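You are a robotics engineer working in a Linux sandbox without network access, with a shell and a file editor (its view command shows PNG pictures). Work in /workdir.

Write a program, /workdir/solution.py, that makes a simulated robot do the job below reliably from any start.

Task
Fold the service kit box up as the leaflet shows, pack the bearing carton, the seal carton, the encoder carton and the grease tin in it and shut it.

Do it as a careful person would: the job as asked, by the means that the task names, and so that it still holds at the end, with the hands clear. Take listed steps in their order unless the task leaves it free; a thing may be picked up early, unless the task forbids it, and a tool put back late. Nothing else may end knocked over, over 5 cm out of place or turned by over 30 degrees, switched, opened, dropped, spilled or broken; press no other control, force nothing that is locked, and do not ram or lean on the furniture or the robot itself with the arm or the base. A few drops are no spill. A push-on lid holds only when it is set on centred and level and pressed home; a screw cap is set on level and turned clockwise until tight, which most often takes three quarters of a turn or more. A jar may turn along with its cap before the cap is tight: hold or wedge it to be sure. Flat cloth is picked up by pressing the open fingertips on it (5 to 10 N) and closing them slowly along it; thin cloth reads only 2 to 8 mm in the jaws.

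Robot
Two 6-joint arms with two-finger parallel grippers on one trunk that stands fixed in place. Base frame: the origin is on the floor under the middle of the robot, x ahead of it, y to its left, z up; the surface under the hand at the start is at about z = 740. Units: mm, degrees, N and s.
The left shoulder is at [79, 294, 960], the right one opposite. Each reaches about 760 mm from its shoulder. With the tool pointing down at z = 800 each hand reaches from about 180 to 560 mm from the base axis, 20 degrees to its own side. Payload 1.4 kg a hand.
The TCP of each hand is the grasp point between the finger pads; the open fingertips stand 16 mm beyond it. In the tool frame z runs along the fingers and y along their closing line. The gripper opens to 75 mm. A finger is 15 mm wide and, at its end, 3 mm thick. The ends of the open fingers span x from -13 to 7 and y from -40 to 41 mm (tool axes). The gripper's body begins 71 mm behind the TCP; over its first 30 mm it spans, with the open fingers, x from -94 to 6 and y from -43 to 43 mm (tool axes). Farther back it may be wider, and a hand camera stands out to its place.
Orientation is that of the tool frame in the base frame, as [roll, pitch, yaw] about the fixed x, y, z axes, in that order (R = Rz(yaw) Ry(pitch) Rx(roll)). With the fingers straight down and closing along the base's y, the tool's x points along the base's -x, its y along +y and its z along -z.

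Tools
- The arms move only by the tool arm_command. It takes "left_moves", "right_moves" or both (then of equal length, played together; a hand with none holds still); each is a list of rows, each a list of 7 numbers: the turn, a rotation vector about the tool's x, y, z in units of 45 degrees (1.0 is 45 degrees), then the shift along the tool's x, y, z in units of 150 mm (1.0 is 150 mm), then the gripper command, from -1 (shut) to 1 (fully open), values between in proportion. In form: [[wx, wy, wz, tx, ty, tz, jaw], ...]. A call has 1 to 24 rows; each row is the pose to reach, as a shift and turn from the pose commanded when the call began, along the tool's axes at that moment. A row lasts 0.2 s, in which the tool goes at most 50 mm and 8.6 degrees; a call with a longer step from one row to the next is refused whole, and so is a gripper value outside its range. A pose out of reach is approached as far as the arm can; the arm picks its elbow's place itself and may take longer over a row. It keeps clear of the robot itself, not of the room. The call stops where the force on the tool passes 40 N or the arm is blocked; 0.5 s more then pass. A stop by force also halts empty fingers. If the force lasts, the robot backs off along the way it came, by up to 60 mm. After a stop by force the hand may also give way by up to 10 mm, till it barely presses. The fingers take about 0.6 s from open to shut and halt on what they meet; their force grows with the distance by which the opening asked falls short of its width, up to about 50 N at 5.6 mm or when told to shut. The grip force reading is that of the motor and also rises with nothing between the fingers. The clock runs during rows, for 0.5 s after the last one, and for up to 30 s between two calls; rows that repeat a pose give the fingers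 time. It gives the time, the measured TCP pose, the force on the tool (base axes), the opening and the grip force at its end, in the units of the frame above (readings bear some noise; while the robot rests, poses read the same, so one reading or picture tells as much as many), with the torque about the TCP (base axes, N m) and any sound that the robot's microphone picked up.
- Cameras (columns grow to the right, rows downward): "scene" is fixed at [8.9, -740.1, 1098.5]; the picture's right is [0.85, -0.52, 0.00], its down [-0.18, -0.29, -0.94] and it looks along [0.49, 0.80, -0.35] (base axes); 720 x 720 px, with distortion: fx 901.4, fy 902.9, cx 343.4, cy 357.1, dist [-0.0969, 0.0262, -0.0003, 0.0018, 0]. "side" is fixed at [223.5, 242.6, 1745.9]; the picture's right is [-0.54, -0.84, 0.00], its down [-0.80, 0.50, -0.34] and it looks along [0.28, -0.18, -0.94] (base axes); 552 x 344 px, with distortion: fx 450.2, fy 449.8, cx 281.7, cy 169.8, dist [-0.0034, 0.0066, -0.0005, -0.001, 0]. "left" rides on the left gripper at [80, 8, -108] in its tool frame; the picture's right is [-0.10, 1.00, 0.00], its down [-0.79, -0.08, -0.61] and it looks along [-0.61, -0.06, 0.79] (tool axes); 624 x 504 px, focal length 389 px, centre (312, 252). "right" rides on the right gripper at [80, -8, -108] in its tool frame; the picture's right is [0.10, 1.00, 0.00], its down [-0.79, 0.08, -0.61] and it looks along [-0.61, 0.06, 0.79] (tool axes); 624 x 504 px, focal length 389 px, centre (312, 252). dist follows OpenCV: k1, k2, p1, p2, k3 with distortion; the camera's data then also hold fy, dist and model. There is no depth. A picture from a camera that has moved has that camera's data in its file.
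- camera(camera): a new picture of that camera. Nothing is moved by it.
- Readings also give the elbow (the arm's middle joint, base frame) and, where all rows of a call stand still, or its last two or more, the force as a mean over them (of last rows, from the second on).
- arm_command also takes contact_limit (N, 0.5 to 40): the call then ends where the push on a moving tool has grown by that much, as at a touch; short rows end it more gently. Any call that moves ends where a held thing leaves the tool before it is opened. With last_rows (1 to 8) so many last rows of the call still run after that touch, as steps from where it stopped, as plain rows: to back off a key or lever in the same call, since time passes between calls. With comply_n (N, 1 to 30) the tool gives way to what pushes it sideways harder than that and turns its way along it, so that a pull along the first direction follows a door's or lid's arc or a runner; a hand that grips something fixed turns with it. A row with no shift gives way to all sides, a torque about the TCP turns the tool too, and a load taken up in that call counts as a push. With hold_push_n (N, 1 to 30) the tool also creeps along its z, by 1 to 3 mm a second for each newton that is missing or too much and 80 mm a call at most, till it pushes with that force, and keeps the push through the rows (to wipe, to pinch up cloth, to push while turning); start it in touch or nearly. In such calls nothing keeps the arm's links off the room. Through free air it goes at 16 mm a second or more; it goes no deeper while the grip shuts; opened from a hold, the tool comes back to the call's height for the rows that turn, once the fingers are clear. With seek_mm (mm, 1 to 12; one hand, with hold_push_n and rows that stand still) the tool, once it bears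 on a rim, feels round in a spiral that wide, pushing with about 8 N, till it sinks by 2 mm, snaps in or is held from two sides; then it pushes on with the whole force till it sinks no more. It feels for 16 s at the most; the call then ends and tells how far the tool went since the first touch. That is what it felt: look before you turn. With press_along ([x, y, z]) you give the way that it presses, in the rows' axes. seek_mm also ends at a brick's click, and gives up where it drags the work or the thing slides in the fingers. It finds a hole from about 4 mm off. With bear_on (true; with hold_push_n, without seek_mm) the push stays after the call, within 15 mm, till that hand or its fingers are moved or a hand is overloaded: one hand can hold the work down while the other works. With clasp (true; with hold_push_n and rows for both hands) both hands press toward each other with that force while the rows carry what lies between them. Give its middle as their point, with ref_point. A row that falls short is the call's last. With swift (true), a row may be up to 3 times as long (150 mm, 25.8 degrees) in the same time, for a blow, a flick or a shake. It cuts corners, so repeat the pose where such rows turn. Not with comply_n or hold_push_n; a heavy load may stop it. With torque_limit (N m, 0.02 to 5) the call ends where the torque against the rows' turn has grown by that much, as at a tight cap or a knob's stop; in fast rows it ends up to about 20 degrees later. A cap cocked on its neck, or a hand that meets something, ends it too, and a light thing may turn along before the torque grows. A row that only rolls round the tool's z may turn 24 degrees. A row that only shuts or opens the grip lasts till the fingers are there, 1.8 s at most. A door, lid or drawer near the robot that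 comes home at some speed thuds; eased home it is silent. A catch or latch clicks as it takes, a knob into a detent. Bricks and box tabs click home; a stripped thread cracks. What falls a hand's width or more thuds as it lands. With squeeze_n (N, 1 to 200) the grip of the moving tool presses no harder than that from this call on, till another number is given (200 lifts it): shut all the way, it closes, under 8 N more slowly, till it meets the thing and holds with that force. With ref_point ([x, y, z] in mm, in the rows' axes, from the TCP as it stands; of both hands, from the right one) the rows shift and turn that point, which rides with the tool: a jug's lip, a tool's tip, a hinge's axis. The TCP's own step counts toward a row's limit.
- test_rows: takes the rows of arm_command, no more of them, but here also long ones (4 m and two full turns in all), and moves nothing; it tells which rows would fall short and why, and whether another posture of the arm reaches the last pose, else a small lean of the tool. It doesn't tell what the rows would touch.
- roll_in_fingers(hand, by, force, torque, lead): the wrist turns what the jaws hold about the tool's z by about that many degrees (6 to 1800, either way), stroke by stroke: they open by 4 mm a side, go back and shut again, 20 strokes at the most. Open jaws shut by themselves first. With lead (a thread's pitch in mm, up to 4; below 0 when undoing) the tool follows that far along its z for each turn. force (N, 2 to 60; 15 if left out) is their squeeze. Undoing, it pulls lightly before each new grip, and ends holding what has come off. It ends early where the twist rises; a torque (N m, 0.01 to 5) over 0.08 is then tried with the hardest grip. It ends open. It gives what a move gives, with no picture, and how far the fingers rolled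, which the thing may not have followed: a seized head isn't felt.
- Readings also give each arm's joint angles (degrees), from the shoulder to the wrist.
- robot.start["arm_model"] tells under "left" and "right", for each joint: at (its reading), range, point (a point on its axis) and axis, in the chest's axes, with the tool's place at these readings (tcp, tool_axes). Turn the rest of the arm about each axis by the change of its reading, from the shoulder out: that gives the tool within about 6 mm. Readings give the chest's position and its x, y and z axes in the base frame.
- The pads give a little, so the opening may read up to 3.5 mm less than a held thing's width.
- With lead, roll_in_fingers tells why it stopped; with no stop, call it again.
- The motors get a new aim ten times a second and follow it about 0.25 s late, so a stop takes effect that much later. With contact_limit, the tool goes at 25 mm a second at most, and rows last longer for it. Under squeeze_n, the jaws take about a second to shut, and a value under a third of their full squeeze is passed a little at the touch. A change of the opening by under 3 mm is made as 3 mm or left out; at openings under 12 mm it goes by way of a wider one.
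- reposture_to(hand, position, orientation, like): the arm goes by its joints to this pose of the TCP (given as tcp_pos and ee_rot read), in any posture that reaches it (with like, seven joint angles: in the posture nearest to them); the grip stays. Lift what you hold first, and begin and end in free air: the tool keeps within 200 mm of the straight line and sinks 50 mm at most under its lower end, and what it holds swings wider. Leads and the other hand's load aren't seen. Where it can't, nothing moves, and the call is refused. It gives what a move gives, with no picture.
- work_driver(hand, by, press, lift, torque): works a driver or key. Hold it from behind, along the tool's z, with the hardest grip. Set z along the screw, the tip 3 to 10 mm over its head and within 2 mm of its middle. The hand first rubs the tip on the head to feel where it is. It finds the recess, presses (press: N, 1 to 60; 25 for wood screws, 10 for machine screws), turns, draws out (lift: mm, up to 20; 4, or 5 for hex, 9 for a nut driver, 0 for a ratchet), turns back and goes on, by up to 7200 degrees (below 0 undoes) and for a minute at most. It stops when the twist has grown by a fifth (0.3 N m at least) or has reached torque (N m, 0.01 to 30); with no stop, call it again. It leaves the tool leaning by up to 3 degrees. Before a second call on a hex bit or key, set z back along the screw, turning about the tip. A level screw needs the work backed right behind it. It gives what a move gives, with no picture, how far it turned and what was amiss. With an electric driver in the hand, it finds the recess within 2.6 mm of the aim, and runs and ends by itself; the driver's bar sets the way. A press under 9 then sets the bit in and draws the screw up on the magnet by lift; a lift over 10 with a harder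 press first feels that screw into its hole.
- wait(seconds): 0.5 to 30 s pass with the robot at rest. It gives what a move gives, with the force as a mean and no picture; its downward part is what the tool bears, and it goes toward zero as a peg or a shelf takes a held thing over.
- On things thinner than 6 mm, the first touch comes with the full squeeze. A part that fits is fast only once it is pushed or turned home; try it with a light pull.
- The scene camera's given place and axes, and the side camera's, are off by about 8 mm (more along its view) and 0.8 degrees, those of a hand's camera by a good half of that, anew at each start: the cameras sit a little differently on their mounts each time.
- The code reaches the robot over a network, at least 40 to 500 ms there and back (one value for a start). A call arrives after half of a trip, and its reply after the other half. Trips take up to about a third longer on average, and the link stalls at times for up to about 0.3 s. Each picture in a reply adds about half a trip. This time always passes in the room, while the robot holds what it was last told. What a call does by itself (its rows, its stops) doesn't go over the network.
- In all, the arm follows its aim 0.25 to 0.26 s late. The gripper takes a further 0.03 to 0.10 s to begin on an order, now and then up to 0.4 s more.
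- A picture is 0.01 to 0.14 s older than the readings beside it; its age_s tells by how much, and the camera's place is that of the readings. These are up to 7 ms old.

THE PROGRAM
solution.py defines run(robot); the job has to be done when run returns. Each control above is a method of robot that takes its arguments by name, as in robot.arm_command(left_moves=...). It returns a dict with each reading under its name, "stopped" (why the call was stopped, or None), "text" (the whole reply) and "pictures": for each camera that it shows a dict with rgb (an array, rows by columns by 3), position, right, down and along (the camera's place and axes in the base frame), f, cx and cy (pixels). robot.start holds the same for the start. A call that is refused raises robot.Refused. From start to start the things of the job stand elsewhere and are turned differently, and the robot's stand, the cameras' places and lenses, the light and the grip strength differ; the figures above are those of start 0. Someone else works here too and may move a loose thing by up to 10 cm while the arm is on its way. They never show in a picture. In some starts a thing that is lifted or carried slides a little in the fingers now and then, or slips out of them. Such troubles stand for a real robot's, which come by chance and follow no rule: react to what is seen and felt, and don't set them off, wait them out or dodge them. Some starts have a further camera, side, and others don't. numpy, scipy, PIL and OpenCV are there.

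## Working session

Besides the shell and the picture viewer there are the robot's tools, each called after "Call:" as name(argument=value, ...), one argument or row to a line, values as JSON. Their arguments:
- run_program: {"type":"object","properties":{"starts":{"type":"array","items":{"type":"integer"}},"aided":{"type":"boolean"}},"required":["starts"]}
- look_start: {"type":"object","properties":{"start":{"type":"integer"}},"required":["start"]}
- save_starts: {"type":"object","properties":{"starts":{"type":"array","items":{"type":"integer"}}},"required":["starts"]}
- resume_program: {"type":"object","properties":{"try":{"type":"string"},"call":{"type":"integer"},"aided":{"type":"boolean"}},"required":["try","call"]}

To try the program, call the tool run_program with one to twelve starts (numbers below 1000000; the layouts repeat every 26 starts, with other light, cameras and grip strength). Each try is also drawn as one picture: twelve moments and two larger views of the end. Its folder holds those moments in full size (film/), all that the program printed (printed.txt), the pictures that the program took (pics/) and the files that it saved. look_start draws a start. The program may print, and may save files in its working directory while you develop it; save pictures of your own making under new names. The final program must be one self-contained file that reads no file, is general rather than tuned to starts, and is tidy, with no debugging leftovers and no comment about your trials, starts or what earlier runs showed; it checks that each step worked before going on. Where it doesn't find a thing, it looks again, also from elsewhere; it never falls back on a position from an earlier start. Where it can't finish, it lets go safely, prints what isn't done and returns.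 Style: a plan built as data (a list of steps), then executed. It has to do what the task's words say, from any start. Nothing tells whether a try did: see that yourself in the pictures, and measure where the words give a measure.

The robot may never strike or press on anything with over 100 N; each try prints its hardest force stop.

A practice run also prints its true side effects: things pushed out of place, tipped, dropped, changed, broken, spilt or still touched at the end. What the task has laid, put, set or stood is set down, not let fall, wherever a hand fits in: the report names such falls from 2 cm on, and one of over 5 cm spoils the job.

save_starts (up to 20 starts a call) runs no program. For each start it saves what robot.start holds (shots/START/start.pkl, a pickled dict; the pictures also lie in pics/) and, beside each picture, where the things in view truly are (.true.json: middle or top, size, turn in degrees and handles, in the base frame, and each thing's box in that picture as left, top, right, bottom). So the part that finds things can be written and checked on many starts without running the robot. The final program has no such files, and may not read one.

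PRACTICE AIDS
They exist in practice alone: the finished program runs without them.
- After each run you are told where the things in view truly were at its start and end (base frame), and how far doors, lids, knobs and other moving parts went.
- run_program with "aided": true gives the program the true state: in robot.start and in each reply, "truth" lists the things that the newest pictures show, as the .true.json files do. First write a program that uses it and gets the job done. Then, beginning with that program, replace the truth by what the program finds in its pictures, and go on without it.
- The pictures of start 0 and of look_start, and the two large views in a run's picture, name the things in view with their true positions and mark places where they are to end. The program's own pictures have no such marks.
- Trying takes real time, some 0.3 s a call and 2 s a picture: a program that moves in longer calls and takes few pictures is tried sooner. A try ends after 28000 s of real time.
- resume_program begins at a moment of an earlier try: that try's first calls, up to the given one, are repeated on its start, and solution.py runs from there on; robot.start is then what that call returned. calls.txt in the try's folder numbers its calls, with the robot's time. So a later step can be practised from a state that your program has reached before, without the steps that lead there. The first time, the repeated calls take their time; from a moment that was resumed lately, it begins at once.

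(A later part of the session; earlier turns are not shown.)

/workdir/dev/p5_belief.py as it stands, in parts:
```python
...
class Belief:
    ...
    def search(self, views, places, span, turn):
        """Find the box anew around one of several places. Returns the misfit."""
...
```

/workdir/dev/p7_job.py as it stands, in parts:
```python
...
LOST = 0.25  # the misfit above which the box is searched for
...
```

```bash
cd /workdir; cat dev/p7d_lid.py dev/p7e_pack.py dev/p7f_main.py dev/dbg.py dev/x3.py
```

```text
# ------------------------------------------------------------------ the lid

class LidStep(Step):
    """The helping hand holds the box by a wall, at its front."""

    def touched(self):
        return family("back")

    def helpers(self, job, box):
        return hold_ways(box, {"front": (-40, 0, 40), "side+": (-48,), "side-": (-48,)})

    def rank_helpers(self, job, ways, box):
        return job.plan(ways, box, FRONT_PANELS)

    def act(self, job, worker, helper):
        grip = hold(job, helper)
        job.move(helper.hand, replace(grip, force=-12 * EZ))
        job.approach(worker)
        self.work(job, worker)
        release(job, helper.hand, grip)
        job.look(worker.hand, helper.hand, folds={"back": (0, 45), "lid": (0, 25)})


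class Peel(LidStep):
    """Take the lid off the table by its flap."""

    def done(self, job):
        return lid_slope(job.box) > self.least

    @staticmethod
    def path(box, crease, end):
        shapes = [box.folded({"back": back, "lid": min(back / 2, 10), "flap": box.angles["flap"] - min(back / 4, 5)})
                  for back in np.linspace(box.angles["back"], end, 8)]
        return [wall_grip(crease, shape, 0) for shape in shapes]

    def workers(self, job, box):
        ways = []
        for (hand, crease, cost), end in product(stances(box, "flap", (-25, 0, 25)), (55, 48, 42)):
            path = self.path(box, crease, end)
            goals = [drawn_back(path[0], 55), drawn_back(path[0], 0), path[-1], drawn_back(path[2], 55)]
            ways.append(Way(hand, goals, cost + (55 - end) / 8, (crease, end)))
        return ways

    def work(self, job, way):
        hand, path = way.hand, self.path(job.box, *way.detail)
        shift = job.aim(hand, drawn_back(path[0], 35))
        job.move(hand, path[0].shifted(shift, jaw=36), step=20)
        job.move(hand, path[0].shifted(shift), hold=3, squeeze_n=20)
        job.move(hand, *path)
        job.aim(hand, path[-1], 3)
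        job.move(hand, *path[:1:-1], *(drawn_back(path[2], by) for by in (0, 0, 55)))


# The lid's way: the back wall's angle and the lid's, how far along the lid the leading fingertip is,
# the hand's roll, its opening and its push. At the end the other finger stands behind the back wall.
LID_WAY = np.array([(8, 0, 125, -70, 0, 0), (20, 2, 124, -70, 0, 0.5), (32, 6, 120, -70, 0, 1), (50, 9, 100, -66, 0, 1.5),
                    (75, 10, 78, -58, 0, 2), (91, 14, 62, -48, 0, 2.5), (90, 30, 60, -42, OPEN, 2.5), (90, 45, 60, -38, OPEN, 3),
                    (90, 68, 60, -38, OPEN, 3.5), (90, 90, 60, -34, OPEN, 6)])
FLEX = 0.4  # mm that a fingertip yields to each newton without the readings showing it


def lid_slope(box):
    return box.angles["back"] + box.angles["lid"]


def lid_goal(box, crease, slope):
    """The leading fingertip on the lid's outer face, when the lid has turned this far in all."""
    back, lid, along, roll, jaw, push = (np.interp(slope, LID_WAY[:, :2].sum(1), column) for column in LID_WAY.T)
    crease, shape = crease.on(box), box.folded({"back": back, "lid": lid})
    off = np.interp(slope, (8, 22, 38, 140, 150), (17, 11, 4, 3.5, 1.5))
    point = shape.on("lid", crease.stance[0], LID_V + along, FLEX * push - off)
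    return Goal(point, crease.axes(roll), jaw, vec(0, crease.camera * jaw / 2, TIP), push * crease.ray(slope + 90))


def push_ways(box, end):
    ways = []
    for hand, crease, _ in stances(box, "back", (-30, 0, 30), (-40, -25, -10, 10, 25, 40)):
        goals = [lid_goal(box, crease, slope) for slope in np.linspace(lid_slope(box), end, 5)]
        behind = goals[0].slack().shifted(85 * crease.out)
        ways.append(Way(hand, [behind] + goals, (abs(crease.lean) + abs(crease.stance[0])) / 60, crease))
    return ways


def push_lid(job, way, begin, end, shifts):
    for slope in [s for s in (30, 50, 70, 88, 104, 120, 135, 144, 150, 155) if begin + 3 < s <= end]:
        job.track({way.hand: lid_goal(job.box, way.detail, slope)}, shifts, step=20)
        job.note("  slope %.0f" % slope, shifts[way.hand].round(), job.arms[way.hand].load.round(), job.spy.angles())


def get_under_lid(job, way):
    first = lid_goal(job.box, way.detail, lid_slope(job.box))
    job.move(way.hand, first.shifted(job.aim(way.hand, first.slack().shifted(85 * way.detail.out), 2) - 3 * EZ))


class Raise(LidStep):
    """Push the lid up till the back wall stands, which sets its crease."""

    def workers(self, job, box):
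        return push_ways(box, 104)

    def rank_helpers(self, job, ways, box):
        return job.plan(ways, box.folded({"back": 90, "lid": 18}), FRONT_PANELS)

    def work(self, job, way):
        get_under_lid(job, way)
        push_lid(job, way, lid_slope(job.box), 104, {way.hand: np.zeros(3)})
        back = [lid_goal(job.box, way.detail, slope).slack() for slope in (85, 70, 55, 40)]
        job.move(way.hand, *back, back[-1].shifted(70 * way.detail.out))


class Shut(Step):
    """One hand pushes the lid over. The other one first keeps the box from sliding, then steers the flap in."""
    LEAN, TUCK = 54.0, 155.0

    def done(self, job):
        return lid_slope(job.box) > 172 and job.box.angles["flap"] > 72

    def touched(self):
        return family("back")

    def from_front(self, box, v, height, push=0.0):
        """The open hand leans so far that its fingers' sloping edges stand upright."""
        return Goal(box.at(0, v, height), tool_axes(box.yaw - 90, self.LEAN), OPEN, vec(-1, 0, TIP), push * box.axes[:, 1])

    def on_flap(self, box, slope, flap, push):
        """The fingertips on the flap's outer face, near its edge."""
        shape = box.folded({"back": 90, "lid": slope - 90, "flap": flap})
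        _, v, height = (shape.on("flap", 0, FLAP_V + 35, -CARD / 2) - box.at(0, 0)) @ box.axes
        return self.from_front(box, v, max(height, 60), push)

    def workers(self, job, box):
        return push_ways(box, self.TUCK)

    def helpers(self, job, box):
        goals = [self.from_front(box, v, height) for v, height in ((-118, 36), (-83, 36), (-64, 68))]
        return [Way(hand, goals) for hand in HANDS]

    def rank_helpers(self, job, ways, box):
        return job.plan(ways, box, family("back"))

    def act(self, job, worker, helper):
        front, rear, shifts = helper.hand, worker.hand, {worker.hand: np.zeros(3)}
        job.approach(helper)
        ahead, stop = -job.box.axes[:, 1], self.from_front(job.box, -HALF_V - CARD / 2, 36)
        job.move(front, stop.shifted(job.aim(front, stop.shifted(10 * ahead)) - ahead), step=8)
        job.approach(worker)
        get_under_lid(job, worker)
        push_lid(job, worker, lid_slope(job.box), 135, shifts)
        job.ck()
        job.look(front, folds={"back": (85, 95), "lid": (25, 65)})
        box = job.box
        beside = self.on_flap(box, self.TUCK, box.angles["flap"], 0).shifted(20 * ahead)
        job.move(front, job.arms[front].goal.shifted(30 * ahead), beside.shifted(15 * ahead))
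        push_lid(job, worker, 135, self.TUCK, shifts)
        shifts[front] = job.aim(front, beside)
        for slope, flap, push in ((155, 76, 1), (155, 90, 2), (156, 104, 3), (160, 103, 3), (164, 101, 3), (168, 98, 3), (171, 96, 2)):
            on_lid, on_flap = lid_goal(box, worker.detail, slope), self.on_flap(box, slope, flap, push)
            job.track({front: on_flap, rear: replace(on_lid, force=on_lid.force + 0.5 * push * ahead)}, shifts, 0.5, step=10)
            job.note("  tuck", slope, flap, [shifts[h].round() for h in (front, rear)], job.spy.angles())
        free = on_flap.slack().shifted(shifts[front])
        job.follow({front: [free, free.shifted(40 * ahead + 10 * EZ)], rear: [on_lid.shifted(shifts[rear])]}, step=12)
        home = lid_goal(box, worker.detail, 180).shifted(shifts[rear])
        job.move(rear, home, step=12, hold=3)
        job.move(rear, home.slack(), home.slack().shifted(70 * EZ - 30 * ahead))
        for name in ("wing+", "wing-", "flap"):
            job.belief.assume([FOLD[name]], 89, 1.0)
        job.look(front, rear, folds={"back": (80, 95), "lid": (55, 95)})


# ------------------------------------------------------------------ packing

CELLS = {"encoder carton": (-39, 33), "grease tin": (40, 36), "seal carton": (40, -29), "bearing carton": (-40, -33)}
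CARRY_LEANS = (-20, 0, 15, 30, 40, 48)
PAD = vec(-1, 0, 9)


class Pack(Step):
    """Put a thing down in its corner of the box."""

    def done(self, job):
        """It lies in the box, clear of where the wings and the flap will come."""
        if self.name not in job.things:
            return False
        thing = job.things[self.name]
        points = corners((-1, 1), (-1, 1), [0]) * thing.half * (0.8 if "tin" in self.name else 1) @ thing.axes.T + thing.centre
        return bool((np.abs((points - job.box.at(0, 4)) @ job.box.axes)[:, :2] < (83, 72)).all())

    def prepare(self, job):
        job.find(self.name)

    def outcome(self, box):
        return box

    @staticmethod
    def astride(foot, facing, lean, jaw):
        """The middle of the pads over a place, and the fingertips just clear of it."""
        axes = tool_axes(facing, lean)
        return Goal(foot + (3.5 + (axes @ (PAD - tip_point(lean)))[2]) * EZ, axes, jaw, PAD)

    def grasp(self, thing, turn, lean):
        return self.astride(thing.centre - thing.half[2] * EZ, heading(thing.axes[:, 0]) + turn, lean, OPEN)

    def pickers(self, job):
        thing, ways, round_ = job.things[self.name], [], "tin" in self.name
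        for turn, lean, hand in product(range(0, 360, 15), CARRY_LEANS, HANDS):
            width, askew = 2 * thing.half[int((turn + 45) % 180 < 90)], 0 if round_ else abs(wrap(4 * turn)) / 4
            if width < 55 and askew < 20:
                down = self.grasp(thing, turn, lean)
                ways.append(Way(hand, [down.shifted(85 * EZ), down], abs(lean - 5) / 60 + askew / 10, (turn, lean, width)))
        return ways

    def workers(self, job, box):
        ways = []
        for facing, lean, hand in product(range(0, 360, 90), CARRY_LEANS, HANDS):
            down = self.astride(box.at(*CELLS[self.name]), box.yaw + facing, lean, 60)
            ways.append(Way(hand, [down.shifted(85 * EZ), down], 0.5 * ("encoder" in self.name and facing % 180 > 0), (facing, lean)))
        return ways

    def choose(self, job, box):
        picks, places = job.plan(self.pickers(job), job.box, [self.name]), job.plan(self.workers(job, box), box, CELLS)
        pairs = [(a, b) for a, b in product(picks, places) if a.hand == b.hand and a.detail[1] == b.detail[1]]
        if not pairs:
            raise Trouble("it cannot be both taken and set down")
        pick, place = min(pairs, key=lambda pair: pair[0].cost + pair[1].cost)
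        return replace(pick, cost=0.0), place

    def act(self, job, pick, place):
        hand, arm, (turn, lean, width), cell = pick.hand, job.arms[pick.hand], pick.detail, CELLS[self.name]
        before = job.things[self.name]
        job.travel(hand, pick.goals[0])
        if not job.spot(self.name, job.look(hand), before.centre, 60):
            raise Trouble("it is not where it was")
        thing = job.things[self.name]
        turned = wrap(2 * (heading(thing.axes[:, 0]) - heading(before.axes[:, 0]))) / 2
        if thing.half[0] - thing.half[1] < 3:
            turned, width = wrap(4 * turned) / 4, 2 * thing.half[0]
        if np.linalg.norm(thing.centre - before.centre) > 25 or abs(turned) > 20:
            raise Trouble("it has moved")
        down = self.grasp(replace(thing, axes=before.axes), turn + turned, lean)
        down = down.shifted(job.aim(hand, down.shifted(24 * EZ)))
        job.move(hand, down, step=15)
        job.move(hand, replace(down, jaw=0), hold=3, squeeze_n=20)
        job.note("  gripped", arm.width, width, arm.at(down.offset).round(), arm.load.round(1))
        if abs(arm.width - width) > 9:
            raise Trouble("the fingers did not close on it")
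        job.held[hand] = self.name
        job.move(hand, down.shifted(85 * EZ, jaw=0), carrying=True)
        job.travel(hand, replace(place.goals[0], jaw=0))
        job.look(hand)
        down = self.astride(job.box.at(*cell), job.box.yaw + place.detail[0], lean, 0)
        down = down.shifted(job.aim(hand, down.shifted(60 * EZ)))
        job.move(hand, down.shifted(10 * EZ), replace(down, force=-5 * EZ), step=15, carrying=True)
        job.note("  set", arm.width, (arm.at(down.offset) - job.box.at(*cell, 4)).round(), arm.load.round(1))
        job.held[hand] = None
        job.move(hand, replace(down, jaw=width + 12), hold=2)
        job.move(hand, down.shifted(85 * EZ, jaw=width + 12))
        if not job.spot(self.name, job.look(hand), down.point, 90):
            raise Trouble("it is not seen in the box")
        job.note("  at", ((job.things[self.name].centre - job.box.at(0, 0)) @ job.box.axes).round())


# ----------------------------------------------------------------- the plan

ATTEMPTS = 3


def make_plan(job):
    """The steps in the leaflet's order, but that the lid's wings and flap are creased while it lies flat.
    If no side is in easy reach, one of these comes first: the blank is then slid by it."""
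    near, far = "-+" if cosd(job.box.yaw) > 0 else "+-"
    sides = [[Lift("side" + mark, 35, STARTED), Fold("side" + mark, 79, 68, limit=142)] for mark in (near, far)]
    rims = [[Pinch(name, 35, STARTED), Fold(name, angle, least)]
            for name, angle, least in (("wing" + far, 92, 85), ("wing" + near, 92, 85), ("flap", 66, 56))]
    ease = {steps[0].name: sum(effort(job, step, job.box)[0] for step in steps) for steps in sides + rims}
    easiest = lambda steps: ease[steps[0].name]
    sides.sort(key=easiest)
    plan = list(min(rims, key=easiest)) if easiest(sides[0]) > 2 * GOOD_ENOUGH else []
    plan += sides[0] + sides[1]
    plan += [Twist(f"{end} ear{mark}", 91, 82) for end in ("front", "back") for mark in (near, far)]
    plan += [Curl("top", 32, 22), Hoist("front", 28, 18), Roll("inner", 100, 90)]
    plan += sum(rims, []) + [Peel("back", 15, 11), Raise("back", 35, 27)]
    return plan + [Pack(name) for name in CELLS] + [Shut("lid", 90)]


def carry_out(job, plan):
    """Do the steps in their order. Returns those that are left undone."""
    for k, step in enumerate(plan):
        for _ in range(ATTEMPTS):
            if step.done(job):
                break
            try:
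                step.prepare(job)
                step.act(job, *arrange(job, plan[k:]))
            except Trouble as trouble:
                print(f"{step}: {trouble}")
                job.note("TROUBLE", step, trouble)
                job.let_go()
        if not step.done(job):
            return plan[k:]
        job.ck()
    return []


# ---- development aids
import pickle, os, glob
class Spy:
    """Wraps the robot: counts calls, keeps the truth, logs."""
    def __init__(s, robot):
        s.r=robot; s.start=robot.start; s.Refused=robot.Refused; s.n=0; s.T={}; s.log=[]; s.take(robot.start); s.f=open('trace.txt','w')
    def take(s, r):
        new={t['name'].replace('service kit box','').strip():t for t in r.get('truth') or []}
        s.T.update(new)
        if '' in s.T:
            b=s.T['']; R=rot(EZ,b['yaw']); loc=lambda p:(np.array(p)-b['centre'])@R
            for child,parent,k,sg,h in (('lid','back wall',1,1,81.6),('wall top','front wall',1,-1,81.6)):
                if child in new and parent not in new:
                    p=loc(new[child]['pivot']); s.T[parent]={'now':math.degrees(math.atan2(p[2],sg*p[k]-h))}
    def __getattr__(s, name):
        def call(**kw):
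            r=getattr(s.r,name)(**kw); s.n+=1; s.take(r)
            s.log.append((s.n,name,{k:v for k,v in r.items() if k!='pictures'},{c:{k:v for k,v in p.items() if k!='rgb'} for c,p in (r.get('pictures') or {}).items()}))
            for x in r['text'].split('\n'):
                if 'reach' in x or 'heard' in x or 'leant' in x or x.startswith('stopped'): s.say('   !',x[:150])
            return r
        return call
    def say(s,*a):
        print(s.n,*a,file=s.f); s.f.flush()
    def ang(s,*names): return '/'.join('%.0f'%s.T[x]['now'] if x in s.T else '?' for x in names)
    def box(s):
        t=s.T['']; return vec(t['centre'][0],t['centre'][1],743),t['yaw']
    def angles(s):
        if '' not in s.T: return ''
        t=s.T['']; return ' '.join(f"{''.join(w[0] for w in k.split())}={v['now']:.0f}" for k,v in s.T.items() if 'now' in v and abs(v['now'])>1.5)+" @%.0f,%.0f,%.0f"%(*t['centre'][:2],t['yaw'])
    def dump(s): pickle.dump(s.log,open('log.pkl','wb'))


TRUE={'side-':'left side','side+':'right side','front ear-':'left front ear','front ear+':'right front ear','back ear-':'left back ear','back ear+':'right back ear','front':'front wall','top':'wall top','inner':'inner wall','back':'back wall','lid':'lid','wing-':'left lid wing','wing+':'right lid wing','flap':'lid flap'}
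SHORT={n:''.join(w[0] for w in n.split())+(n[-1] if n[-1] in '+-' else n[1]) for n in TRUE}
import time,copy
HELP=True
def defl(a): return '%.0fmm %.0f°'%(np.linalg.norm(a.commanded[0]-a.read_tcp),np.linalg.norm(turn_of(a.commanded[1].T@a.read_axes)))
def plain(v):
    if isinstance(v,(Goal,Block)): return ('$',type(v).__name__,dict(v.__dict__))
    return {k:plain(x) for k,x in v.items()} if isinstance(v,dict) else copy.deepcopy(v)
def unplain(v):
    if isinstance(v,tuple) and len(v)==3 and isinstance(v[0],str) and v[0]=='$': return globals()[v[1]](**v[2])
    return {k:unplain(x) for k,x in v.items()} if isinstance(v,dict) else copy.deepcopy(v)
def state(j): return plain({'arms':{h:a.__dict__ for h,a in j.arms.items()},'belief':{k:v for k,v in j.belief.__dict__.items() if k!='body'},'job':{k:v for k,v in j.__dict__.items() if k not in('body','arms','belief','spy','t0','plan_')}})
def set_state(j,d):
    d=unplain(d); j.__dict__.update(d['job']); j.belief.__dict__.update(d['belief'])
    for h,a in j.arms.items(): a.__dict__.update(d['arms'][h])
class Aided(Job):
    def __init__(s,spy):
        if not {'left','right'}<=set(spy.start.get('pictures') or {}): spy.start=pickle.load(open('/workdir/shots/17/start.pkl','rb'))
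        super().__init__(spy); s.spy=spy; s.t0=time.time()
    def compare(s):
        T=s.spy.T; b=s.box
        if '' not in T: return 'box %.0f,%.0f,%.1f '%(*b.centre,b.yaw)+' '.join('%s=%.0f'%(SHORT[n],b.angles[n]) for n in TRUE if b.angles[n]>1.5)
        t=T['']; out='box %.0f,%.0f,%.0f d(%.0f,%.0f,%.1f) '%(*b.centre,b.yaw,*(b.centre-t['centre'][:2]),wrap(2*(b.yaw-t['yaw']))/2)
        for n in TRUE:
            v=T.get(TRUE[n],{'now':0})['now']
            if max(v,b.angles[n])>1.5: out+='%s=%.0f%s '%(SHORT[n],v,'(%+.0f)'%(b.angles[n]-v) if abs(b.angles[n]-v)>2.5 else '')
        return out
    def survey(s):
        views=super().survey(); T=s.spy.T
        s.spy.say('survey',s.compare(),'edge',s.edge,[agreement(v,s.box) for v in views],[(n[0],None if b is None else (b.centre-T[n]['centre'] if n in T else b.centre)[:2].round().tolist()) for n,b in s.things.items()],{h:a.error.round(1).tolist() for h,a in s.arms.items()},'t=%.0f/%.0f'%(s.body.reply['time'],time.time()-s.t0)); s.ck()
    def look(s,*cams,**kw):
        d,n,t=state(s),s.spy.n,time.process_time(); tips={h:(a.at()-s.box.at(0,0))@s.box.axes for h,a in s.arms.items()}; views=None
        try:
            views=super().look(*cams,**kw); return views
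        finally:
            pickle.dump((d,cams,kw,dict(s.spy.T),s.spy.n),open(f'look_{n}.pkl','wb'))
            jump=[((s.arms[h].at()-s.box.at(0,0))@s.box.axes-tips[h]).round().astype(int).tolist() for h in cams if h in HANDS]
            s.spy.say('look',''.join(c[0] for c in cams),','.join(SHORT[n] for n in kw.get('folds') or {}),jump,'LOST' if views is None else [agreement(v,s.box) for v in views],s.compare(),'t=%.0f/%.0f/%.1f'%(s.body.reply['time'],time.time()-s.t0,time.process_time()-t))
            if HELP and '' in s.spy.T:
                for n in TRUE:
                    v=s.spy.T.get(TRUE[n],{'now':0})['now']
                    if abs(v-s.box.angles[n])>6: s.belief.assume([FOLD[n]],v,1.0); s.spy.say('HELPED',n)
    def note(s,tag,*a):
        if len(a)==2 and isinstance(a[1],Crease):
            h,c=a; m=s.arms[h]; o=s.arms[other(h)]; R=m.pose()[1]; f=lambda off:'(%.0f,%.0f)'%((m.at(off)-c.point)@c.out,(m.at(off)-c.point)@c.up)
            s.spy.say('  ',tag,'out',f(c.outer_tip(m.width)),'in',f(c.inner_tip(m.width)),'ph%.0f'%math.degrees(math.atan2(R[:,2]@c.out,-R[:,2]@c.up)),'w%.0f S%.0f'%(m.width,m.grip),m.load.round().astype(int).tolist(),defl(m),'|',o.load.round().astype(int).tolist(),s.spy.angles())
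        else: s.spy.say(tag,*a)
    def ck(s): pickle.dump((state(s),s.spy.T),open(f'ck_{s.spy.n}.pkl','wb')); s.spy.say('CHECKPOINT',s.spy.n)
    def back(s,run,n):
        d,s.spy.T=pickle.load(open(glob.glob(f'/workdir/runs/{run}*')[0]+f'/ck_{n}.pkl','rb')); set_state(s,d); s.spy.n=n
def from_step(job,name,count=99):
    global ATTEMPTS, effort
    ATTEMPTS=1; keep=effort; effort=lambda *a:(0,None); plan=make_plan(job); effort=keep
    job.spy.say('LEFT',[str(s) for s in carry_out(job,plan[[str(s) for s in plan].index(name):][:count])])
```

```bash
cd /workdir; ls runs | tail -8; cut -c1-260 runs/092_start16/trace.txt | grep -E "look|HELPED|TROUBLE|==|awkward|slide|survey|!" | head -170
```

```text
091_start13
091_start21
091_start3
091_start9
092_start1
092_start16
092_start17
092_start6
16 survey box 446,-95,16 d(-11,2,0.3)  edge 240.0 [(313, 0), (61, 57), (219, 21), (350, 0), (100, 2), (143, 0), (24, 1), (65, 0), (152, 5), (201, 1), (121, 0), (113, 0)] [('l', [791.0, 82.0]), ('e', [-16.0, -1.0]), ('g', [-17.0, 3.0]), ('s', [-8.0, 3.0]), ('b'
16 == pinch wing- [('left', (205, 1, 15), 0.5)]
18 look l  [[-2, -1, 0]] [(200, 0)] box 447,-94,16 d(-10,3,0.1)  t=57/76/0.4
27 look l w- [[1, 0, 1]] [(200, 0), (284, 0)] box 447,-94,16 d(-9,3,0.4) w-=16(-4)  t=71/85/2.5
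37 look l w- [[-2, -1, 0]] [(191, 0), (282, 2)] box 448,-93,16 d(-9,4,0.1) w-=26(-3)  t=88/96/1.8
46 look l w- [[-3, -2, 0]] [(191, 0), (277, 6)] box 449,-93,15 d(-9,3,0.4) w-=38  t=105/106/2.0
46 == fold wing- [('left', (250, 1, 15), 0.3)]
48 look l  [[-1, -1, 0]] [(181, 2)] box 450,-92,16 d(-8,4,0.5) w-=38  t=109/108/0.5
60 look l w- [[1, 0, 0]] [(199, 1), (305, 3)] box 449,-92,15 d(-9,3,0.4) w-=64  t=126/119/2.3
71 look l w- [[-1, -1, 0]] [(199, 1), (318, 1)] box 449,-91,15 d(-9,3,0.2) w-=78  t=144/129/2.4
83 look l w- [[-3, -3, 0]] [(197, 1), (317, 0)] box 449,-89,15 d(-9,2,0.6) w-=86  t=164/140/2.5
83 awkward lift side- 20.0 to [380. -80.] -30.0
83 slide left wing- (225, 1, 0) 2.2
86 look l  [[0, -1, 0]] [(104, 8)] box 449,-88,15 d(-9,3,0.6) w-=86  t=192/186/0.6
95 look ls  [[-2, 0, -1]] [(98, 2), (325, 2)] box 385,-81,-29 d(-9,3,0.9) w-=86  t=207/198/1.1
95 == lift side- [('left', (0, -1, -25), 4.1), ('right', '(np.float64(65.0), -55)', 0.4)]
97 look r  [[0, 0, 0]] [(65, 2)] box 385,-81,-29 d(-9,3,0.9) w-=86  t=213/202/0.5
100 look l  [[2, 1, 0]] [(76, 0)] box 382,-82,-29 d(-12,2,0.7) w-=86  t=223/208/0.5
110 look l s- [[0, 0, 0]] [(59, 0), (206, 2)] box 383,-82,-29 d(-11,2,0.9) w-=86  t=236/225/2.2
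120 look l s- [[0, 0, 0]] [(56, 0), (207, 2)] box 384,-82,-29 d(-10,2,0.8) w-=86  t=252/240/2.5
129 look l s- [[-1, -1, 0]] [(27, 0), (226, 2)] box 385,-82,-29 d(-10,2,0.6) s-=34 w-=86  t=268/253/3.1
130 == fold side- [('right', (0, -1, 15), 0.3)]
133 look r  [[1, 5, 1]] [(196, 3)] box 383,-84,-29 d(-12,0,1.3) s-=34 w-=86  t=279/258/0.8
141    ! stopped in row 4 (right hand): the held thing left the tool; the commanded pose is now the measured one
146 look r s- [[-13, -1, 0]] [(126, 0), (365, 2)] box 396,-89,-28 d(-12,2,0.5) s-=58 w-=85  t=297/270/2.1
158 look r s- [[-1, 0, 0]] [(145, 0), (341, 0)] box 398,-90,-29 d(-10,1,0.5) s-=66 w-=85  t=317/283/2.0
170 look r s- [[0, 0, 0]] [(145, 0), (333, 0)] box 397,-90,-29 d(-11,1,0.4) s-=71 w-=85  t=336/295/2.6
182 look r s- [[0, 1, 0]] [(146, 0), (329, 0)] box 397,-91,-29 d(-10,1,0.5) s-=75 w-=85  t=356/309/2.4
182 == lift side+ [('right', (-28, 1, 42), 5.2), ('left', '(np.float64(-15.0), 55)', 1.4)]
185 look l  [[-3, 0, -2]] [(80, 0)] box 399,-91,-28 d(-8,1,0.6) s-=75 w-=85  t=394/399/0.5
188 look r  [[-2, 0, -2]] [(176, 1)] box 400,-93,-29 d(-7,-1,0.4) s-=75 w-=85  t=401/402/0.3
198 look r s+ [[-1, 3, 0]] [(130, 0), (134, 0)] box 399,-93,-29 d(-8,-1,-0.2) s-=75 s+=26 w-=85  t=415/413/1.7
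208 look r s+ [[0, 0, 0]] [(133, 0), (135, 0)] box 398,-93,-29 d(-8,-2,-0.1) s-=75 s+=49 w-=85  t=429/424/1.6
209 == fold side+ [('right', (-55, 1, 0), 0.7)]
212 look r  [[1, 0, 1]] [(55, 0)] box 396,-92,-29 d(-10,-1,-0.0) s-=75 s+=49 w-=85  t=440/428/0.5
224 look r s+ [[-1, -2, 0]] [(50, 0), (234, 2)] box 397,-91,-29 d(-10,-0,0.1) s-=74 s+=66 w-=85  t=457/441/1.7
236 look r s+ [[0, 0, 0]] [(46, 0), (228, 2)] box 398,-91,-29 d(-10,-0,0.1) s-=74 s+=72 w-=85  t=476/453/1.6
248 look r s+ [[-1, -1, 0]] [(44, 0), (233, 2)] box 398,-91,-29 d(-10,0,0.2) s-=74 s+=76 w-=85  t=494/465/1.3
248 awkward twist front ear- 4.5 to [405. -80.] 30.0
248 slide left side- (35, 1, 15) 0.1
251 look l  [[1, -2, 0]] [(76, 0)] box 399,-89,-29 d(-9,2,0.5) s-=74 s+=76 w-=85  t=518/488/0.5
263 look ls  [[-1, 5, -1]] [(122, 0), (317, 0)] box 407,-84,30 d(-10,2,0.8) s-=75 s+=75 w-=85  t=536/501/1.0
263 == twist front ear- [('right', '((-1, 0), 8, 0)', 1.5), ('left', '(45, np.float64(160.0))', 0.2)]
265 look l  [[-1, -1, 1]] [(87, 2)] box 408,-83,30 d(-9,3,0.9) s-=75 s+=75 w-=85  t=541/505/0.6
268 look r  [[1, -2, 1]] [(83, 0)] box 407,-82,30 d(-10,4,1.1) s-=75 s+=75 w-=85  t=548/509/0.3
279 look r fe-,s- [[2, 1, 0]] [(111, 1), (280, 0)] box 406,-84,30 d(-10,2,0.7) s-=75(+3) s+=75 fe-=90 w-=85  t=570/529/4.7
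280 == twist front ear+ [('right', '((1, 15), 16, 25)', 2.6), ('left', '(0, np.float64(160.0))', 0.4)]
282 look l  [[1, 0, 1]] [(151, 0)] box 406,-85,30 d(-10,1,0.6) s-=75 s+=75 fe-=90 w-=85  t=580/534/0.4
285 look r  [[-3, 0, -1]] [(98, 0)] box 408,-83,29 d(-8,3,0.1) s-=75 s+=75 fe-=90 w-=85  t=587/538/0.4
296 look r fe+,s+ [[-1, 1, -1]] [(74, 0), (304, 0)] box 407,-85,30 d(-10,1,-0.1) s-=75 s+=76 fe-=90 fe+=90 w-=85  t=610/560/4.2
297 awkward twist back ear- 20.0 to [355. -80.] -15.0
297 slide left side- (35, 1, 15) 0.1
300 look l  [[-2, 1, -1]] [(82, 0)] box 409,-84,30 d(-8,2,0.1) s-=75 s+=76 fe-=90(+3) fe+=90 w-=85  t=636/589/0.4
311 look ls  [[-3, 2, 0]] [(44, 0), (293, 0)] box 357,-82,-15 d(-10,2,0.4) s-=75 s+=76 fe-=90(+3) fe+=89(+3) w-=85  t=654/601/1.0
311 == twist back ear- [('left', '((-1, 0), 8, 25)', 2.0), ('right', '(45, np.float64(-160.0))', 0.2)]
313 look r  [[1, 2, 1]] [(71, 0)] box 356,-83,-14 d(-11,1,0.7) s-=75 s+=76 fe-=90(+3) fe+=89(+3) w-=85  t=658/604/0.5
316 look l  [[1, -2, 1]] [(99, 2)] box 357,-81,-14 d(-10,3,0.8) s-=75 s+=76 fe-=90(+3) fe+=89(+3) w-=85  t=666/608/0.3
327 look l be-,s- [[1, 0, 0]] [(173, 2), (136, 5)] box 356,-81,-14 d(-9,2,-0.2) s-=75 s+=75 fe-=90(+3) fe+=89(+3) be-=89(-4) w-=85  t=688/627/4.7
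338 look l be-,s- [[0, -1, 0]] [(179, 2), (131, 0)] box 356,-80,-14 d(-9,3,0.7) s-=75(-3) s+=75 fe-=90(+3) fe+=89(+3) be-=96 w-=85(-3)  t=716/648/4.7
339 == twist back ear+ [('left', '((1, 15), 16, 0)', 2.3), ('right', '(45, np.float64(-160.0))', 0.4)]
341 look r  [[-1, -1, 0]] [(116, 1)] box 357,-80,-14 d(-9,3,0.6) s-=75(-3) s+=75 fe-=90(+3) fe+=89(+3) be-=96 w-=85(-3)  t=726/654/0.6
344 look l  [[-1, 2, -1]] [(70, 2)] box 357,-81,-15 d(-8,2,0.4) s-=75(-3) s+=75 fe-=90(+3) fe+=89(+3) be-=96 w-=85(-3)  t=733/658/0.3
355 look l be+,s+ [[-3, -2, 0]] [(90, 3), (142, 6)] box 359,-81,-15 d(-9,2,0.1) s-=75 s+=76 fe-=90(+3) fe+=89(+3) be-=96 be+=89 w-=85  t=755/679/4.9
356 awkward curl top 5.8 to [355. -80.] 15.0
356 slide right side+ (0, 1, 15) 0.1
359 look r  [[1, 1, 0]] [(94, 0)] box 358,-82,-15 d(-10,1,-0.1) s-=75 s+=76 fe-=90(+3) fe+=89(+3) be-=96 be+=89 w-=85  t=787/705/0.5
371 look rs  [[2, 3, 0]] [(48, 0), (266, 0)] box 353,-82,14 d(-10,2,-0.0) s-=75 s+=76 fe-=89(+3) fe+=89(+3) be-=96 be+=89 w-=85  t=803/717/0.9
371 == curl top [('right', (0, 1, 32), 2.6), ('left', '(15, 20)', 1.7)]
374 look l  [[1, 1, 0]] [(65, 0)] box 353,-83,14 d(-10,1,-0.0) s-=75 s+=76 fe-=89(+3) fe+=89(+3) be-=96 be+=89 w-=85  t=814/722/0.5
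377 look r  [[0, -1, 1]] [(106, 0)] box 353,-82,14 d(-10,2,0.3) s-=75 s+=76 fe-=89(+3) fe+=89(+3) be-=96 be+=89 w-=85  t=820/726/0.3
388 look r fr,to [[-1, 1, 0]] [(107, 0), (148, 0)] box 354,-83,14 d(-9,1,0.1) s-=75 s+=76 fe-=89 fe+=89(+3) be-=96 be+=89 to=11 w-=85  t=834/738/2.7
399 look r fr,to [[0, 0, 0]] [(108, 0), (151, 4)] box 354,-82,14 d(-9,2,0.1) s-=75 s+=76 fe-=89 fe+=89(+3) be-=96 be+=89 to=29 in=3(-3) w-=85  t=851/751/2.7
400 == hoist front [('right', (-15, 1, 32), 2.1), ('left', '(15, 20)', 1.7)]
402 look l  [[1, 1, 0]] [(69, 0)] box 353,-83,14 d(-10,1,-0.1) s-=75 s+=76 fe-=89(+3) fe+=89(+3) be-=96 be+=89 to=29 in=3(-3) w-=85  t=859/756/0.6
405 look r  [[-2, -1, -1]] [(38, 17)] box 354,-82,14 d(-9,2,0.0) s-=75 s+=76 fe-=89(+3) fe+=89(+3) be-=96 be+=89 to=29 in=3(-3) w-=85  t=866/760/0.3
417 look r fr,to [[0, 1, 0]] [(198, 0), (213, 0)] box 354,-83,14 d(-9,1,0.3) s-=75 s+=76 fe-=89 fe+=89(+3) be-=96 be+=89 fr=28 to=41(+6) in=4(-4) w-=85  t=884/776/3.4
418 == roll inner [('right', (-40, 1, 20), 5.1), ('left', '(15, 45)', 2.4)]
420 look l  [[0, 2, 0]] [(80, 0)] box 354,-84,14 d(-9,-0,-0.2) s-=75 s+=76 fe-=89(+3) fe+=89(+3) be-=96 be+=89 fr=28 to=41(+5) in=4(-4) w-=85  t=912/804/0.5
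423 look r  [[-1, 0, 0]] [(81, 10)] box 354,-83,14 d(-9,1,-0.0) s-=75 s+=76 fe-=89(+3) fe+=89(+3) be-=96 be+=89 fr=28 to=41(+5) in=4(-4) w-=85  t=919/807/0.3
452    ! heard: click, click
456 look rs  [[-3, 1, 1]] [(97, 0), (178, 0)] box 357,-83,15 d(-8,2,-0.2) s-=89 s+=89 fe-=90 fe+=90 be-=96 be+=89 fr=90 to=80 in=100 w-=85  t=967/840/0.9
456 == pinch wing+ [('left', (250, -1, 0), 0.5)]
458 look l  [[0, -2, 0]] [(96, 1)] box 356,-81,15 d(-9,4,-0.4) s-=89 s+=89 fe-=90 fe+=90 be-=96 be+=89 fr=90 to=80 in=100 w-=85  t=971/843/0.7
468 look l w+ [[1, 1, 0]] [(91, 1), (188, 0)] box 356,-83,15 d(-10,3,0.8) s-=89 s+=89 fe-=90 fe+=90 be-=96 be+=89 fr=90 to=80 in=100 w-=85 w+=16(-6)  t=985/854/2.1
478 look l w+ [[11, 1, 0]] [(79, 0), (183, 0)] box 355,-89,17 d(-9,3,-0.2) s-=89 s+=89 fe-=90 fe+=90 be-=96 be+=89 fr=90 to=80 in=100 w-=85 w+=33  t=1002/866/2.3
478 == fold wing+ [('left', (205, -1, 0), 0.5)]
480 look l  [[1, 1, 0]] [(92, 2)] box 354,-90,17 d(-10,2,-0.2) s-=89 s+=89 fe-=90 fe+=90 be-=96 be+=89 fr=90 to=80 in=100 w-=85 w+=33  t=1007/868/0.6
491 look l w+ [[3, 1, 0]] [(76, 1), (181, 0)] box 353,-92,17 d(-9,2,0.3) s-=89 s+=89 fe-=90 fe+=90 be-=96 be+=89 fr=90 to=80 in=100 w-=85 w+=64  t=1023/881/2.6
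503 look l w+ [[2, 0, 0]] [(128, 1), (186, 0)] box 353,-92,18 d(-9,2,0.7) s-=89 s+=89 fe-=90 fe+=90 be-=96 be+=89 fr=90 to=80 in=100 w-=85 w+=80  t=1043/895/2.5
514 look l w+ [[0, 1, 0]] [(113, 2), (190, 0)] box 353,-93,17 d(-8,2,0.5) s-=89 s+=89 fe-=90 fe+=90 be-=96 be+=89 fr=90 to=80 in=100 w-=85 w+=89  t=1062/907/2.0
514 awkward fold wing- 20.0 to [355. -80.] 0.0
514 slide left side- (0, 1, 15) 0.1
517 look l  [[2, 0, 0]] [(88, 0)] box 351,-94,17 d(-10,1,0.4) s-=89 s+=89 fe-=90 fe+=90 be-=96 be+=89 fr=90 to=80 in=100 w-=85 w+=89  t=1079/921/0.6
529 look ls  [[0, 3, 1]] [(90, 0), (313, 2)] box 355,-83,-0 d(-10,-0,1.0) s-=89 s+=89 fe-=90 fe+=90 be-=95 be+=89 fr=90 to=80 in=100 w-=85 w+=89  t=1094/932/1.1
529 == fold wing- [('left', (250, 1, 30), 0.8)]
531 look l  [[0, -3, 1]] [(266, 0)] box 354,-82,-0 d(-11,1,0.6) s-=89 s+=89 fe-=90 fe+=90 be-=95 be+=89 fr=90 to=80 in=100 w-=85 w+=89  t=1099/935/0.7
543 look l w- [[1, 2, 0]] [(248, 0), (388, 7)] box 355,-83,-0 d(-10,-0,0.9) s-=89 s+=89 fe-=90 fe+=90 be-=95 be+=89 fr=90 to=79 in=100 w-=87 w+=89  t=1117/947/1.8
543 == pinch flap [('left', (-30, -1, 0), 0.4)]
545 look l  [[-2, -3, 0]] [(140, 0)] box 356,-80,-0 d(-9,3,0.7) s-=89 s+=89 fe-=90 fe+=90 be-=95 be+=89 fr=90 to=79 in=100 w-=87 w+=89  t=1123/950/0.6
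554 look l fl [[1, 2, 0]] [(95, 0), (379, 7)] box 356,-83,-0 d(-9,0,0.9) s-=89 s+=89 fe-=90 fe+=90 be-=95 be+=89 fr=90(-3) to=79 in=100 w-=87 w+=89 fl=18  t=1136/960/2.2
564 look l fl [[1, 6, 0]] [(82, 1), (404, 6)] box 356,-89,0 d(-10,3,0.2) s-=89 s+=89 fe-=90 fe+=90 be-=95 be+=88 fr=90(-3) to=79 in=100 w-=87 w+=89 fl=34  t=1153/972/2.8
564 == fold flap [('left', (0, -1, 15), 0.4)]
566 look l  [[0, 2, 0]] [(70, 0)] box 355,-91,0 d(-11,1,0.1) s-=89 s+=89 fe-=90 fe+=90 be-=95 be+=88 fr=90(-3) to=79 in=100 w-=87 w+=89 fl=34  t=1158/975/0.6
578 look l fl [[0, 3, 0]] [(77, 0), (387, 7)] box 355,-94,0 d(-10,-1,0.2) s-=89 s+=89 fe-=90 fe+=90 be-=95 be+=88 fr=90(-3) to=79 in=100 w-=87 w+=89 fl=58(-4)  t=1174/987/2.0
590 look l fl [[0, 0, 0]] [(88, 0), (387, 7)] box 356,-94,0 d(-9,-1,0.4) s-=89 s+=89 fe-=90 fe+=90 be-=95 be+=88(-3) fr=90(-4) to=79 in=100 w-=87 w+=89 fl=72(-3)  t=1193/1001/3.2
590 == peel back [('left', ' at 0x7f305fe97430>, 48)', 1.6), ('right', (40, 1, 15), 0.1)]
592 look r  [[-1, -3, 0]] [(58, 0)] box 356,-91,1 d(-9,2,0.5) s-=89 s+=89 fe-=90 fe+=90 be-=95 be+=88(-3) fr=90(-3) to=79 in=100 w-=87 w+=89 fl=72(-3)  t=1203/1006/0.8
600 look l  [[2, 7, 0]] [(92, 1)] box 355,-98,1 d(-10,-1,0.8) s-=89 s+=89 fe-=90 fe+=90 be-=95 be+=88(-3) fr=90(-3) to=79 in=101(-3) w-=87 w+=89 fl=72(-3)  t=1216/1014/0.3
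614 look lr ba,li [[0, -2, 0], [0, -3, 0]] [(160, 0), (65, 0), (383, 0)] box 355,-95,1 d(-10,2,0.7) s-=89 s+=89 fe-=90 fe+=90 be-=95 be+=88 fr=90 to=78(+3) in=101(-3) ba=17 w-=87 w+=89 fl=70  t=1239/1037/4.9
614 == raise back [('left', (30, -1, 10), 1.3), ('right', (40, 1, 15), 0.1)]
616 look r  [[-1, 2, 0]] [(89, 0)] box 356,-97,1 d(-9,-0,0.8) s-=89 s+=89 fe-=90 fe+=90(-3) be-=95 be+=88 fr=90 to=78 in=101 ba=17 w-=87 w+=89 fl=70  t=1247/1041/0.6
626 look l  [[0, 0, 0]] LOST box 356,-97,1 d(-8,5,0.8) s-=89 s+=89 fe-=90 fe+=90(-4) be-=95 be+=88 fr=90 to=78(+3) in=103(-4) ba=16 w-=87 w+=89 fl=70  t=1262/1056/3.7
626 TROUBLE raise back the box does not look as it should
632 == raise back [('left', (30, -1, 10), 1.3), ('right', (40, 1, 15), 0.1)]
634 look r  [[1, 3, 0]] [(67, 0)] box 355,-101,1 d(-9,1,0.9) s-=89 s+=89 fe-=90 fe+=90(-4) be-=95 be+=88 fr=90 to=77(+4) in=102(-4) ba=16 w-=87 w+=89 fl=70  t=1284/1067/0.5
644 look l  [[0, 0, 0]] LOST box 355,-101,1 d(-9,3,0.9) s-=89 s+=89 fe-=90 fe+=90(-4) be-=95 be+=88 fr=90 to=76(+4) in=104(-5) ba=17 w-=87 w+=89 fl=70  t=1301/1082/4.5
644 TROUBLE raise back the box does not look as it should
650 == raise back [('left', (30, -1, 10), 1.3), ('right', (40, 1, 15), 0.1)]
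652 look r  [[0, 2, 0]] [(69, 0)] box 355,-103,1 d(-9,1,0.8) s-=89 s+=89 fe-=90 fe+=90(-4) be-=95 be+=88 fr=90 to=75(+5) in=104(-5) ba=16 w-=87 w+=89 fl=70  t=1324/1091/0.3
660 look l  [[0, 0, 0]] [(0, 4)] box 355,-103,1 d(-10,4,0.8) s-=89 s+=89 fe-=90 fe+=90(-4) be-=95 be+=88 fr=90 to=75(+5) in=105(-7) ba=16 w-=87 w+=89 fl=70  t=1340/1099/0.3
660 HELPED inner
672 look lr ba,li [[0, 4, -1], [-1, 3, 0]] [(34, 0), (81, 0), (338, 1)] box 356,-106,1 d(-9,1,0.9) s-=89 s+=89 fe-=90 fe+=90(-4) be-=95 be+=89(-3) fr=90 to=74(+6) in=105 ba=33 w-=87 w+=89 fl=70  t=1356/1116/4.2
676 == pack encoder carton [('left', '0, 15, np.float64(46.0))', 0.0), ('left', '(90, 15)', 1.6)]
679 look l  [[0, 0, 0]] [(0, 0)] box 356,-106,1 d(-9,1,0.9) s-=89 s+=89 fe-=90 fe+=90(-4) be-=95 be+=89(-3) fr=90 to=74(+6) in=105 ba=33 w-=87 w+=89 fl=70  t=1372/1125/0.4
686 look l  [[-2, 0, -2]] [(89, 0)] box 356,-106,1 d(-9,1,0.7) s-=89 s+=89 fe-=90 fe+=90(-4) be-=95 be+=89(-3) fr=90 to=74(+6) in=105 ba=33 w-=87 w+=89 fl=70  t=1389/1132/0.4
693 look l  [[0, 0, 0]] [(86, 0)] box 356,-105,1 d(-9,2,0.7) s-=89 s+=89 fe-=90 fe+=90(-3) be-=95 be+=89(-3) fr=90 to=74(+6) in=105 ba=33 w-=87 w+=89 fl=70  t=1398/1136/0.4
697 == pack grease tin [('left', '0, 15, np.float64(46.0))', 0.0), ('left', '(90, 15)', 1.1)]
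699 look l  [[0, 0, 0]] [(0, 0)] box 356,-105,1 d(-9,2,0.7) s-=89 s+=89 fe-=90 fe+=90(-3) be-=95 be+=89(-3) fr=90 to=74(+6) in=105 ba=33 w-=87 w+=89 fl=70  t=1406/1144/0.5
706 look l  [[0, 2, 0]] [(74, 0)] box 357,-107,1 d(-8,0,0.6) s-=89 s+=89 fe-=90 fe+=90(-3) be-=95 be+=89(-3) fr=90 to=74(+6) in=105 ba=33 w-=87 w+=89 fl=70  t=1421/1150/0.5
713 look l  [[0, 0, 0]] [(76, 0)] box 357,-107,1 d(-8,-0,0.7) s-=89 s+=89 fe-=90 fe+=90(-3) be-=95 be+=89(-4) fr=90 to=74(+6) in=105 ba=33 w-=87 w+=89 fl=70  t=1430/1155/0.4
713 HELPED top
717 == pack seal carton [('right', '80, 0, np.float64(46.0))', 0.0), ('right', '(270, 0)', 1.1)]
720 look r  [[0, 0, 0]] [(0, 0)] box 357,-107,1 d(-8,-0,0.7) s-=89 s+=89 fe-=90 fe+=90(-3) be-=95 be+=89(-4) fr=90 to=74 in=105 ba=33 w-=87 w+=89 fl=70  t=1442/1163/0.4
728 look r  [[3, -4, 0]] [(72, 15)] box 354,-104,1 d(-10,1,1.0) s-=89 s+=89 fe-=90 fe+=90(-4) be-=95 be+=89(-3) fr=90 to=74 in=105 ba=32 w-=87 w+=89 fl=70  t=1459/1170/0.4
735 look r  [[-1, 2, 0]] [(70, 15)] box 355,-106,1 d(-9,-1,0.8) s-=89 s+=89 fe-=90 fe+=90(-4) be-=95 be+=89(-3) fr=90 to=74 in=105 ba=32 w-=87 w+=89 fl=70  t=1468/1175/0.4
739 == pack bearing carton [('right', '80, 0, np.float64(44.0))', 0.0), ('right', '(270, 0)', 1.1)]
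741 look r  [[0, 0, 0]] [(4, 0)] box 355,-106,1 d(-9,-1,0.8) s-=89 s+=89 fe-=90 fe+=90(-4) be-=95 be+=89(-3) fr=90 to=74 in=105 ba=33 w-=87 w+=89 fl=70  t=1477/1183/0.5
747    ! stopped in row 3 (right hand): the held thing left the tool; the commanded pose is now the measured one
747 TROUBLE pack bearing carton stopped in row 3 (right hand): the held thing left the tool; the commanded pose is now the measured one
757 == pack bearing carton [('right', '80, 0, np.float64(44.0))', 0.0), ('right', '(270, 0)', 1.1)]
759 look r  [[0, 0, 0]] [(0, 0)] box 355,-106,1 d(-9,-1,0.8) s-=89 s+=89 fe-=90 fe+=90(-4) be-=95 be+=89(-3) fr=90 to=74 in=105 ba=33 w-=87 w+=89 fl=70  t=1504/1197/0.3
766 look r  [[1, -2, 0]] [(106, 1)] box 354,-103,1 d(-10,2,1.0) s-=89 s+=89 fe-=90 fe+=90(-4) be-=95 be+=89(-3) fr=90 to=74 in=105 ba=32 w-=87 w+=89 fl=70  t=1519/1203/0.4
772 look r  [[0, 0, 0]] [(88, 0)] box 354,-104,1 d(-10,1,0.9) s-=89 s+=89 fe-=90 fe+=90(-4) be-=95 be+=89(-3) fr=90 to=74 in=105 ba=32 w-=87 w+=89 fl=70  t=1527/1208/0.4
772 == shut lid [('left', (0, -1, 10), 0.4), ('right', 'None', 0.6)]
774 look r  [[-2, -1, -1]] [(47, 15)] box 356,-103,1 d(-8,2,1.0) s-=89 s+=89 fe-=90 fe+=90(-4) be-=95 be+=89(-3) fr=90 to=74 in=105 ba=32 w-=87 w+=89 fl=70  t=1533/1211/0.5
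779 look l  [[-3, 0, 0]] [(27, 2)] box 356,-103,1 d(-8,-2,0.5) s-=89 s+=89 fe-=90 fe+=90(-4) be-=95 be+=89 fr=90 to=74 in=105 ba=32 w-=87 w+=89 fl=70  t=1544/1218/0.5
789 look r ba,li [[1, -3, -1]] [(45, 2), (289, 0)] box 354,-101,1 d(-10,0,0.8) s-=89 s+=89 fe-=90 fe+=90(-4) be-=95 be+=91(-3) fr=90 to=74 in=105 ba=90 li=45 w-=87 w+=89 fl=70  t=1556/1230/2.0
808 look rl ba,li [[1, -2, 0], [1, -3, 1]] [(72, 10), (96, 0), (242, 0)] box 354,-99,1 d(-9,1,0.7) s-=89 s+=89 fe-=90 fe+=90(-4) be-=90(+6) be+=90 fr=90 to=74 in=105 ba=88 li=92(+3) w-=88 w+=89 fl=88  t=1579/1252/4.2
808 HELPED back ear-
```

```bash
cd /workdir; cat > dev/tr.sh <<'EOF'
#!/bin/bash
# short trace: only deviations; usage tr.sh run [from] [to]
f=$(ls -d /workdir/runs/$1*|head -1)/trace.txt
awk -v a=${2:-0} -v b=${3:-99999} '$1>=a && $1<=b' $f | sed -E 's/np.float64//g; s/ t=[0-9]+\/[0-9]+\/[0-9.]+$//' | cut -c1-${W:-230}
EOF
cat > dev/br.sh <<'EOF'
#!/bin/bash
# brief: steps, troubles, helped, last look of each step
f=$(ls -d /workdir/runs/$1*|head -1)/trace.txt
python3 - $f ${2:-0} <<'PY'
import sys,re
L=[l.rstrip().replace('np.float64','') for l in open(sys.argv[1]) if l[0].isdigit() and int(l.split()[0])>=int(sys.argv[2])]
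last=None;looks=0
def short(l):
    m=re.search(r'box (\S+) (d\(\S+\))?(.*?)t=(\d+)',l)
    if not m: return ''
    return '@'+m[1]+' '+' '.join(x for x in m[3].split() if re.search(r'\([+-](\d\d|[5-9])\)',x) or x.split('=')[0] in names)+' t='+m[4]
names=[];out=''
for l in L:
    w=l.split()
    if w[1]=='look':
        if len(w)>3 and not w[3].startswith('['): names=w[3].split(','); out+=' '+'/'.join(re.search(r' '+re.escape(n)+r'=(\S+)',l)[1] if re.search(r' '+re.escape(n)+r'=(\S+)',l) else '0' for n in names)
        if 'LOST' in l: out+=' LOST@'+w[0]
        last=l
    elif w[1]=='==':
        names=[]
        if out: print(out,short(last) if last else '')
        out=w[0]+' '+re.sub(r"[\[\]' ]|<.*?>| at 0x\w+>",'',l[l.index('['):]).replace('left','L').replace('right','R'); out=w[0]+' '+l[l.index('==')+3:l.index('[')]+out[len(w[0]):]+' ->'
    elif w[1] in('TROUBLE','HELPED','LEFT','awkward') or (w[1]=='!' and 'click' not in l):
        out+=' {'+' '.join(w[:1]+w[1:])[:95]+'}'
print(out,short(last) if last else '')
PY
EOF
for s in 17 1 6; do echo == $s; bash dev/br.sh 092_start$s/; done
```

```text
== 17
== 1
== 6Traceback (most recent call last):
  File "<stdin>", line 2, in <module>
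NotADirectoryError: [Errno 20] Not a directory: '/workdir/runs/092_start17/calls.txt/trace.txt'
Traceback (most recent call last):
  File "<stdin>", line 2, in <module>
NotADirectoryError: [Errno 20] Not a directory: '/workdir/runs/092_start1/calls.txt/trace.txt'
Traceback (most recent call last):
  File "<stdin>", line 2, in <module>
NotADirectoryError: [Errno 20] Not a directory: '/workdir/runs/092_start6/calls.txt/trace.txt'
```

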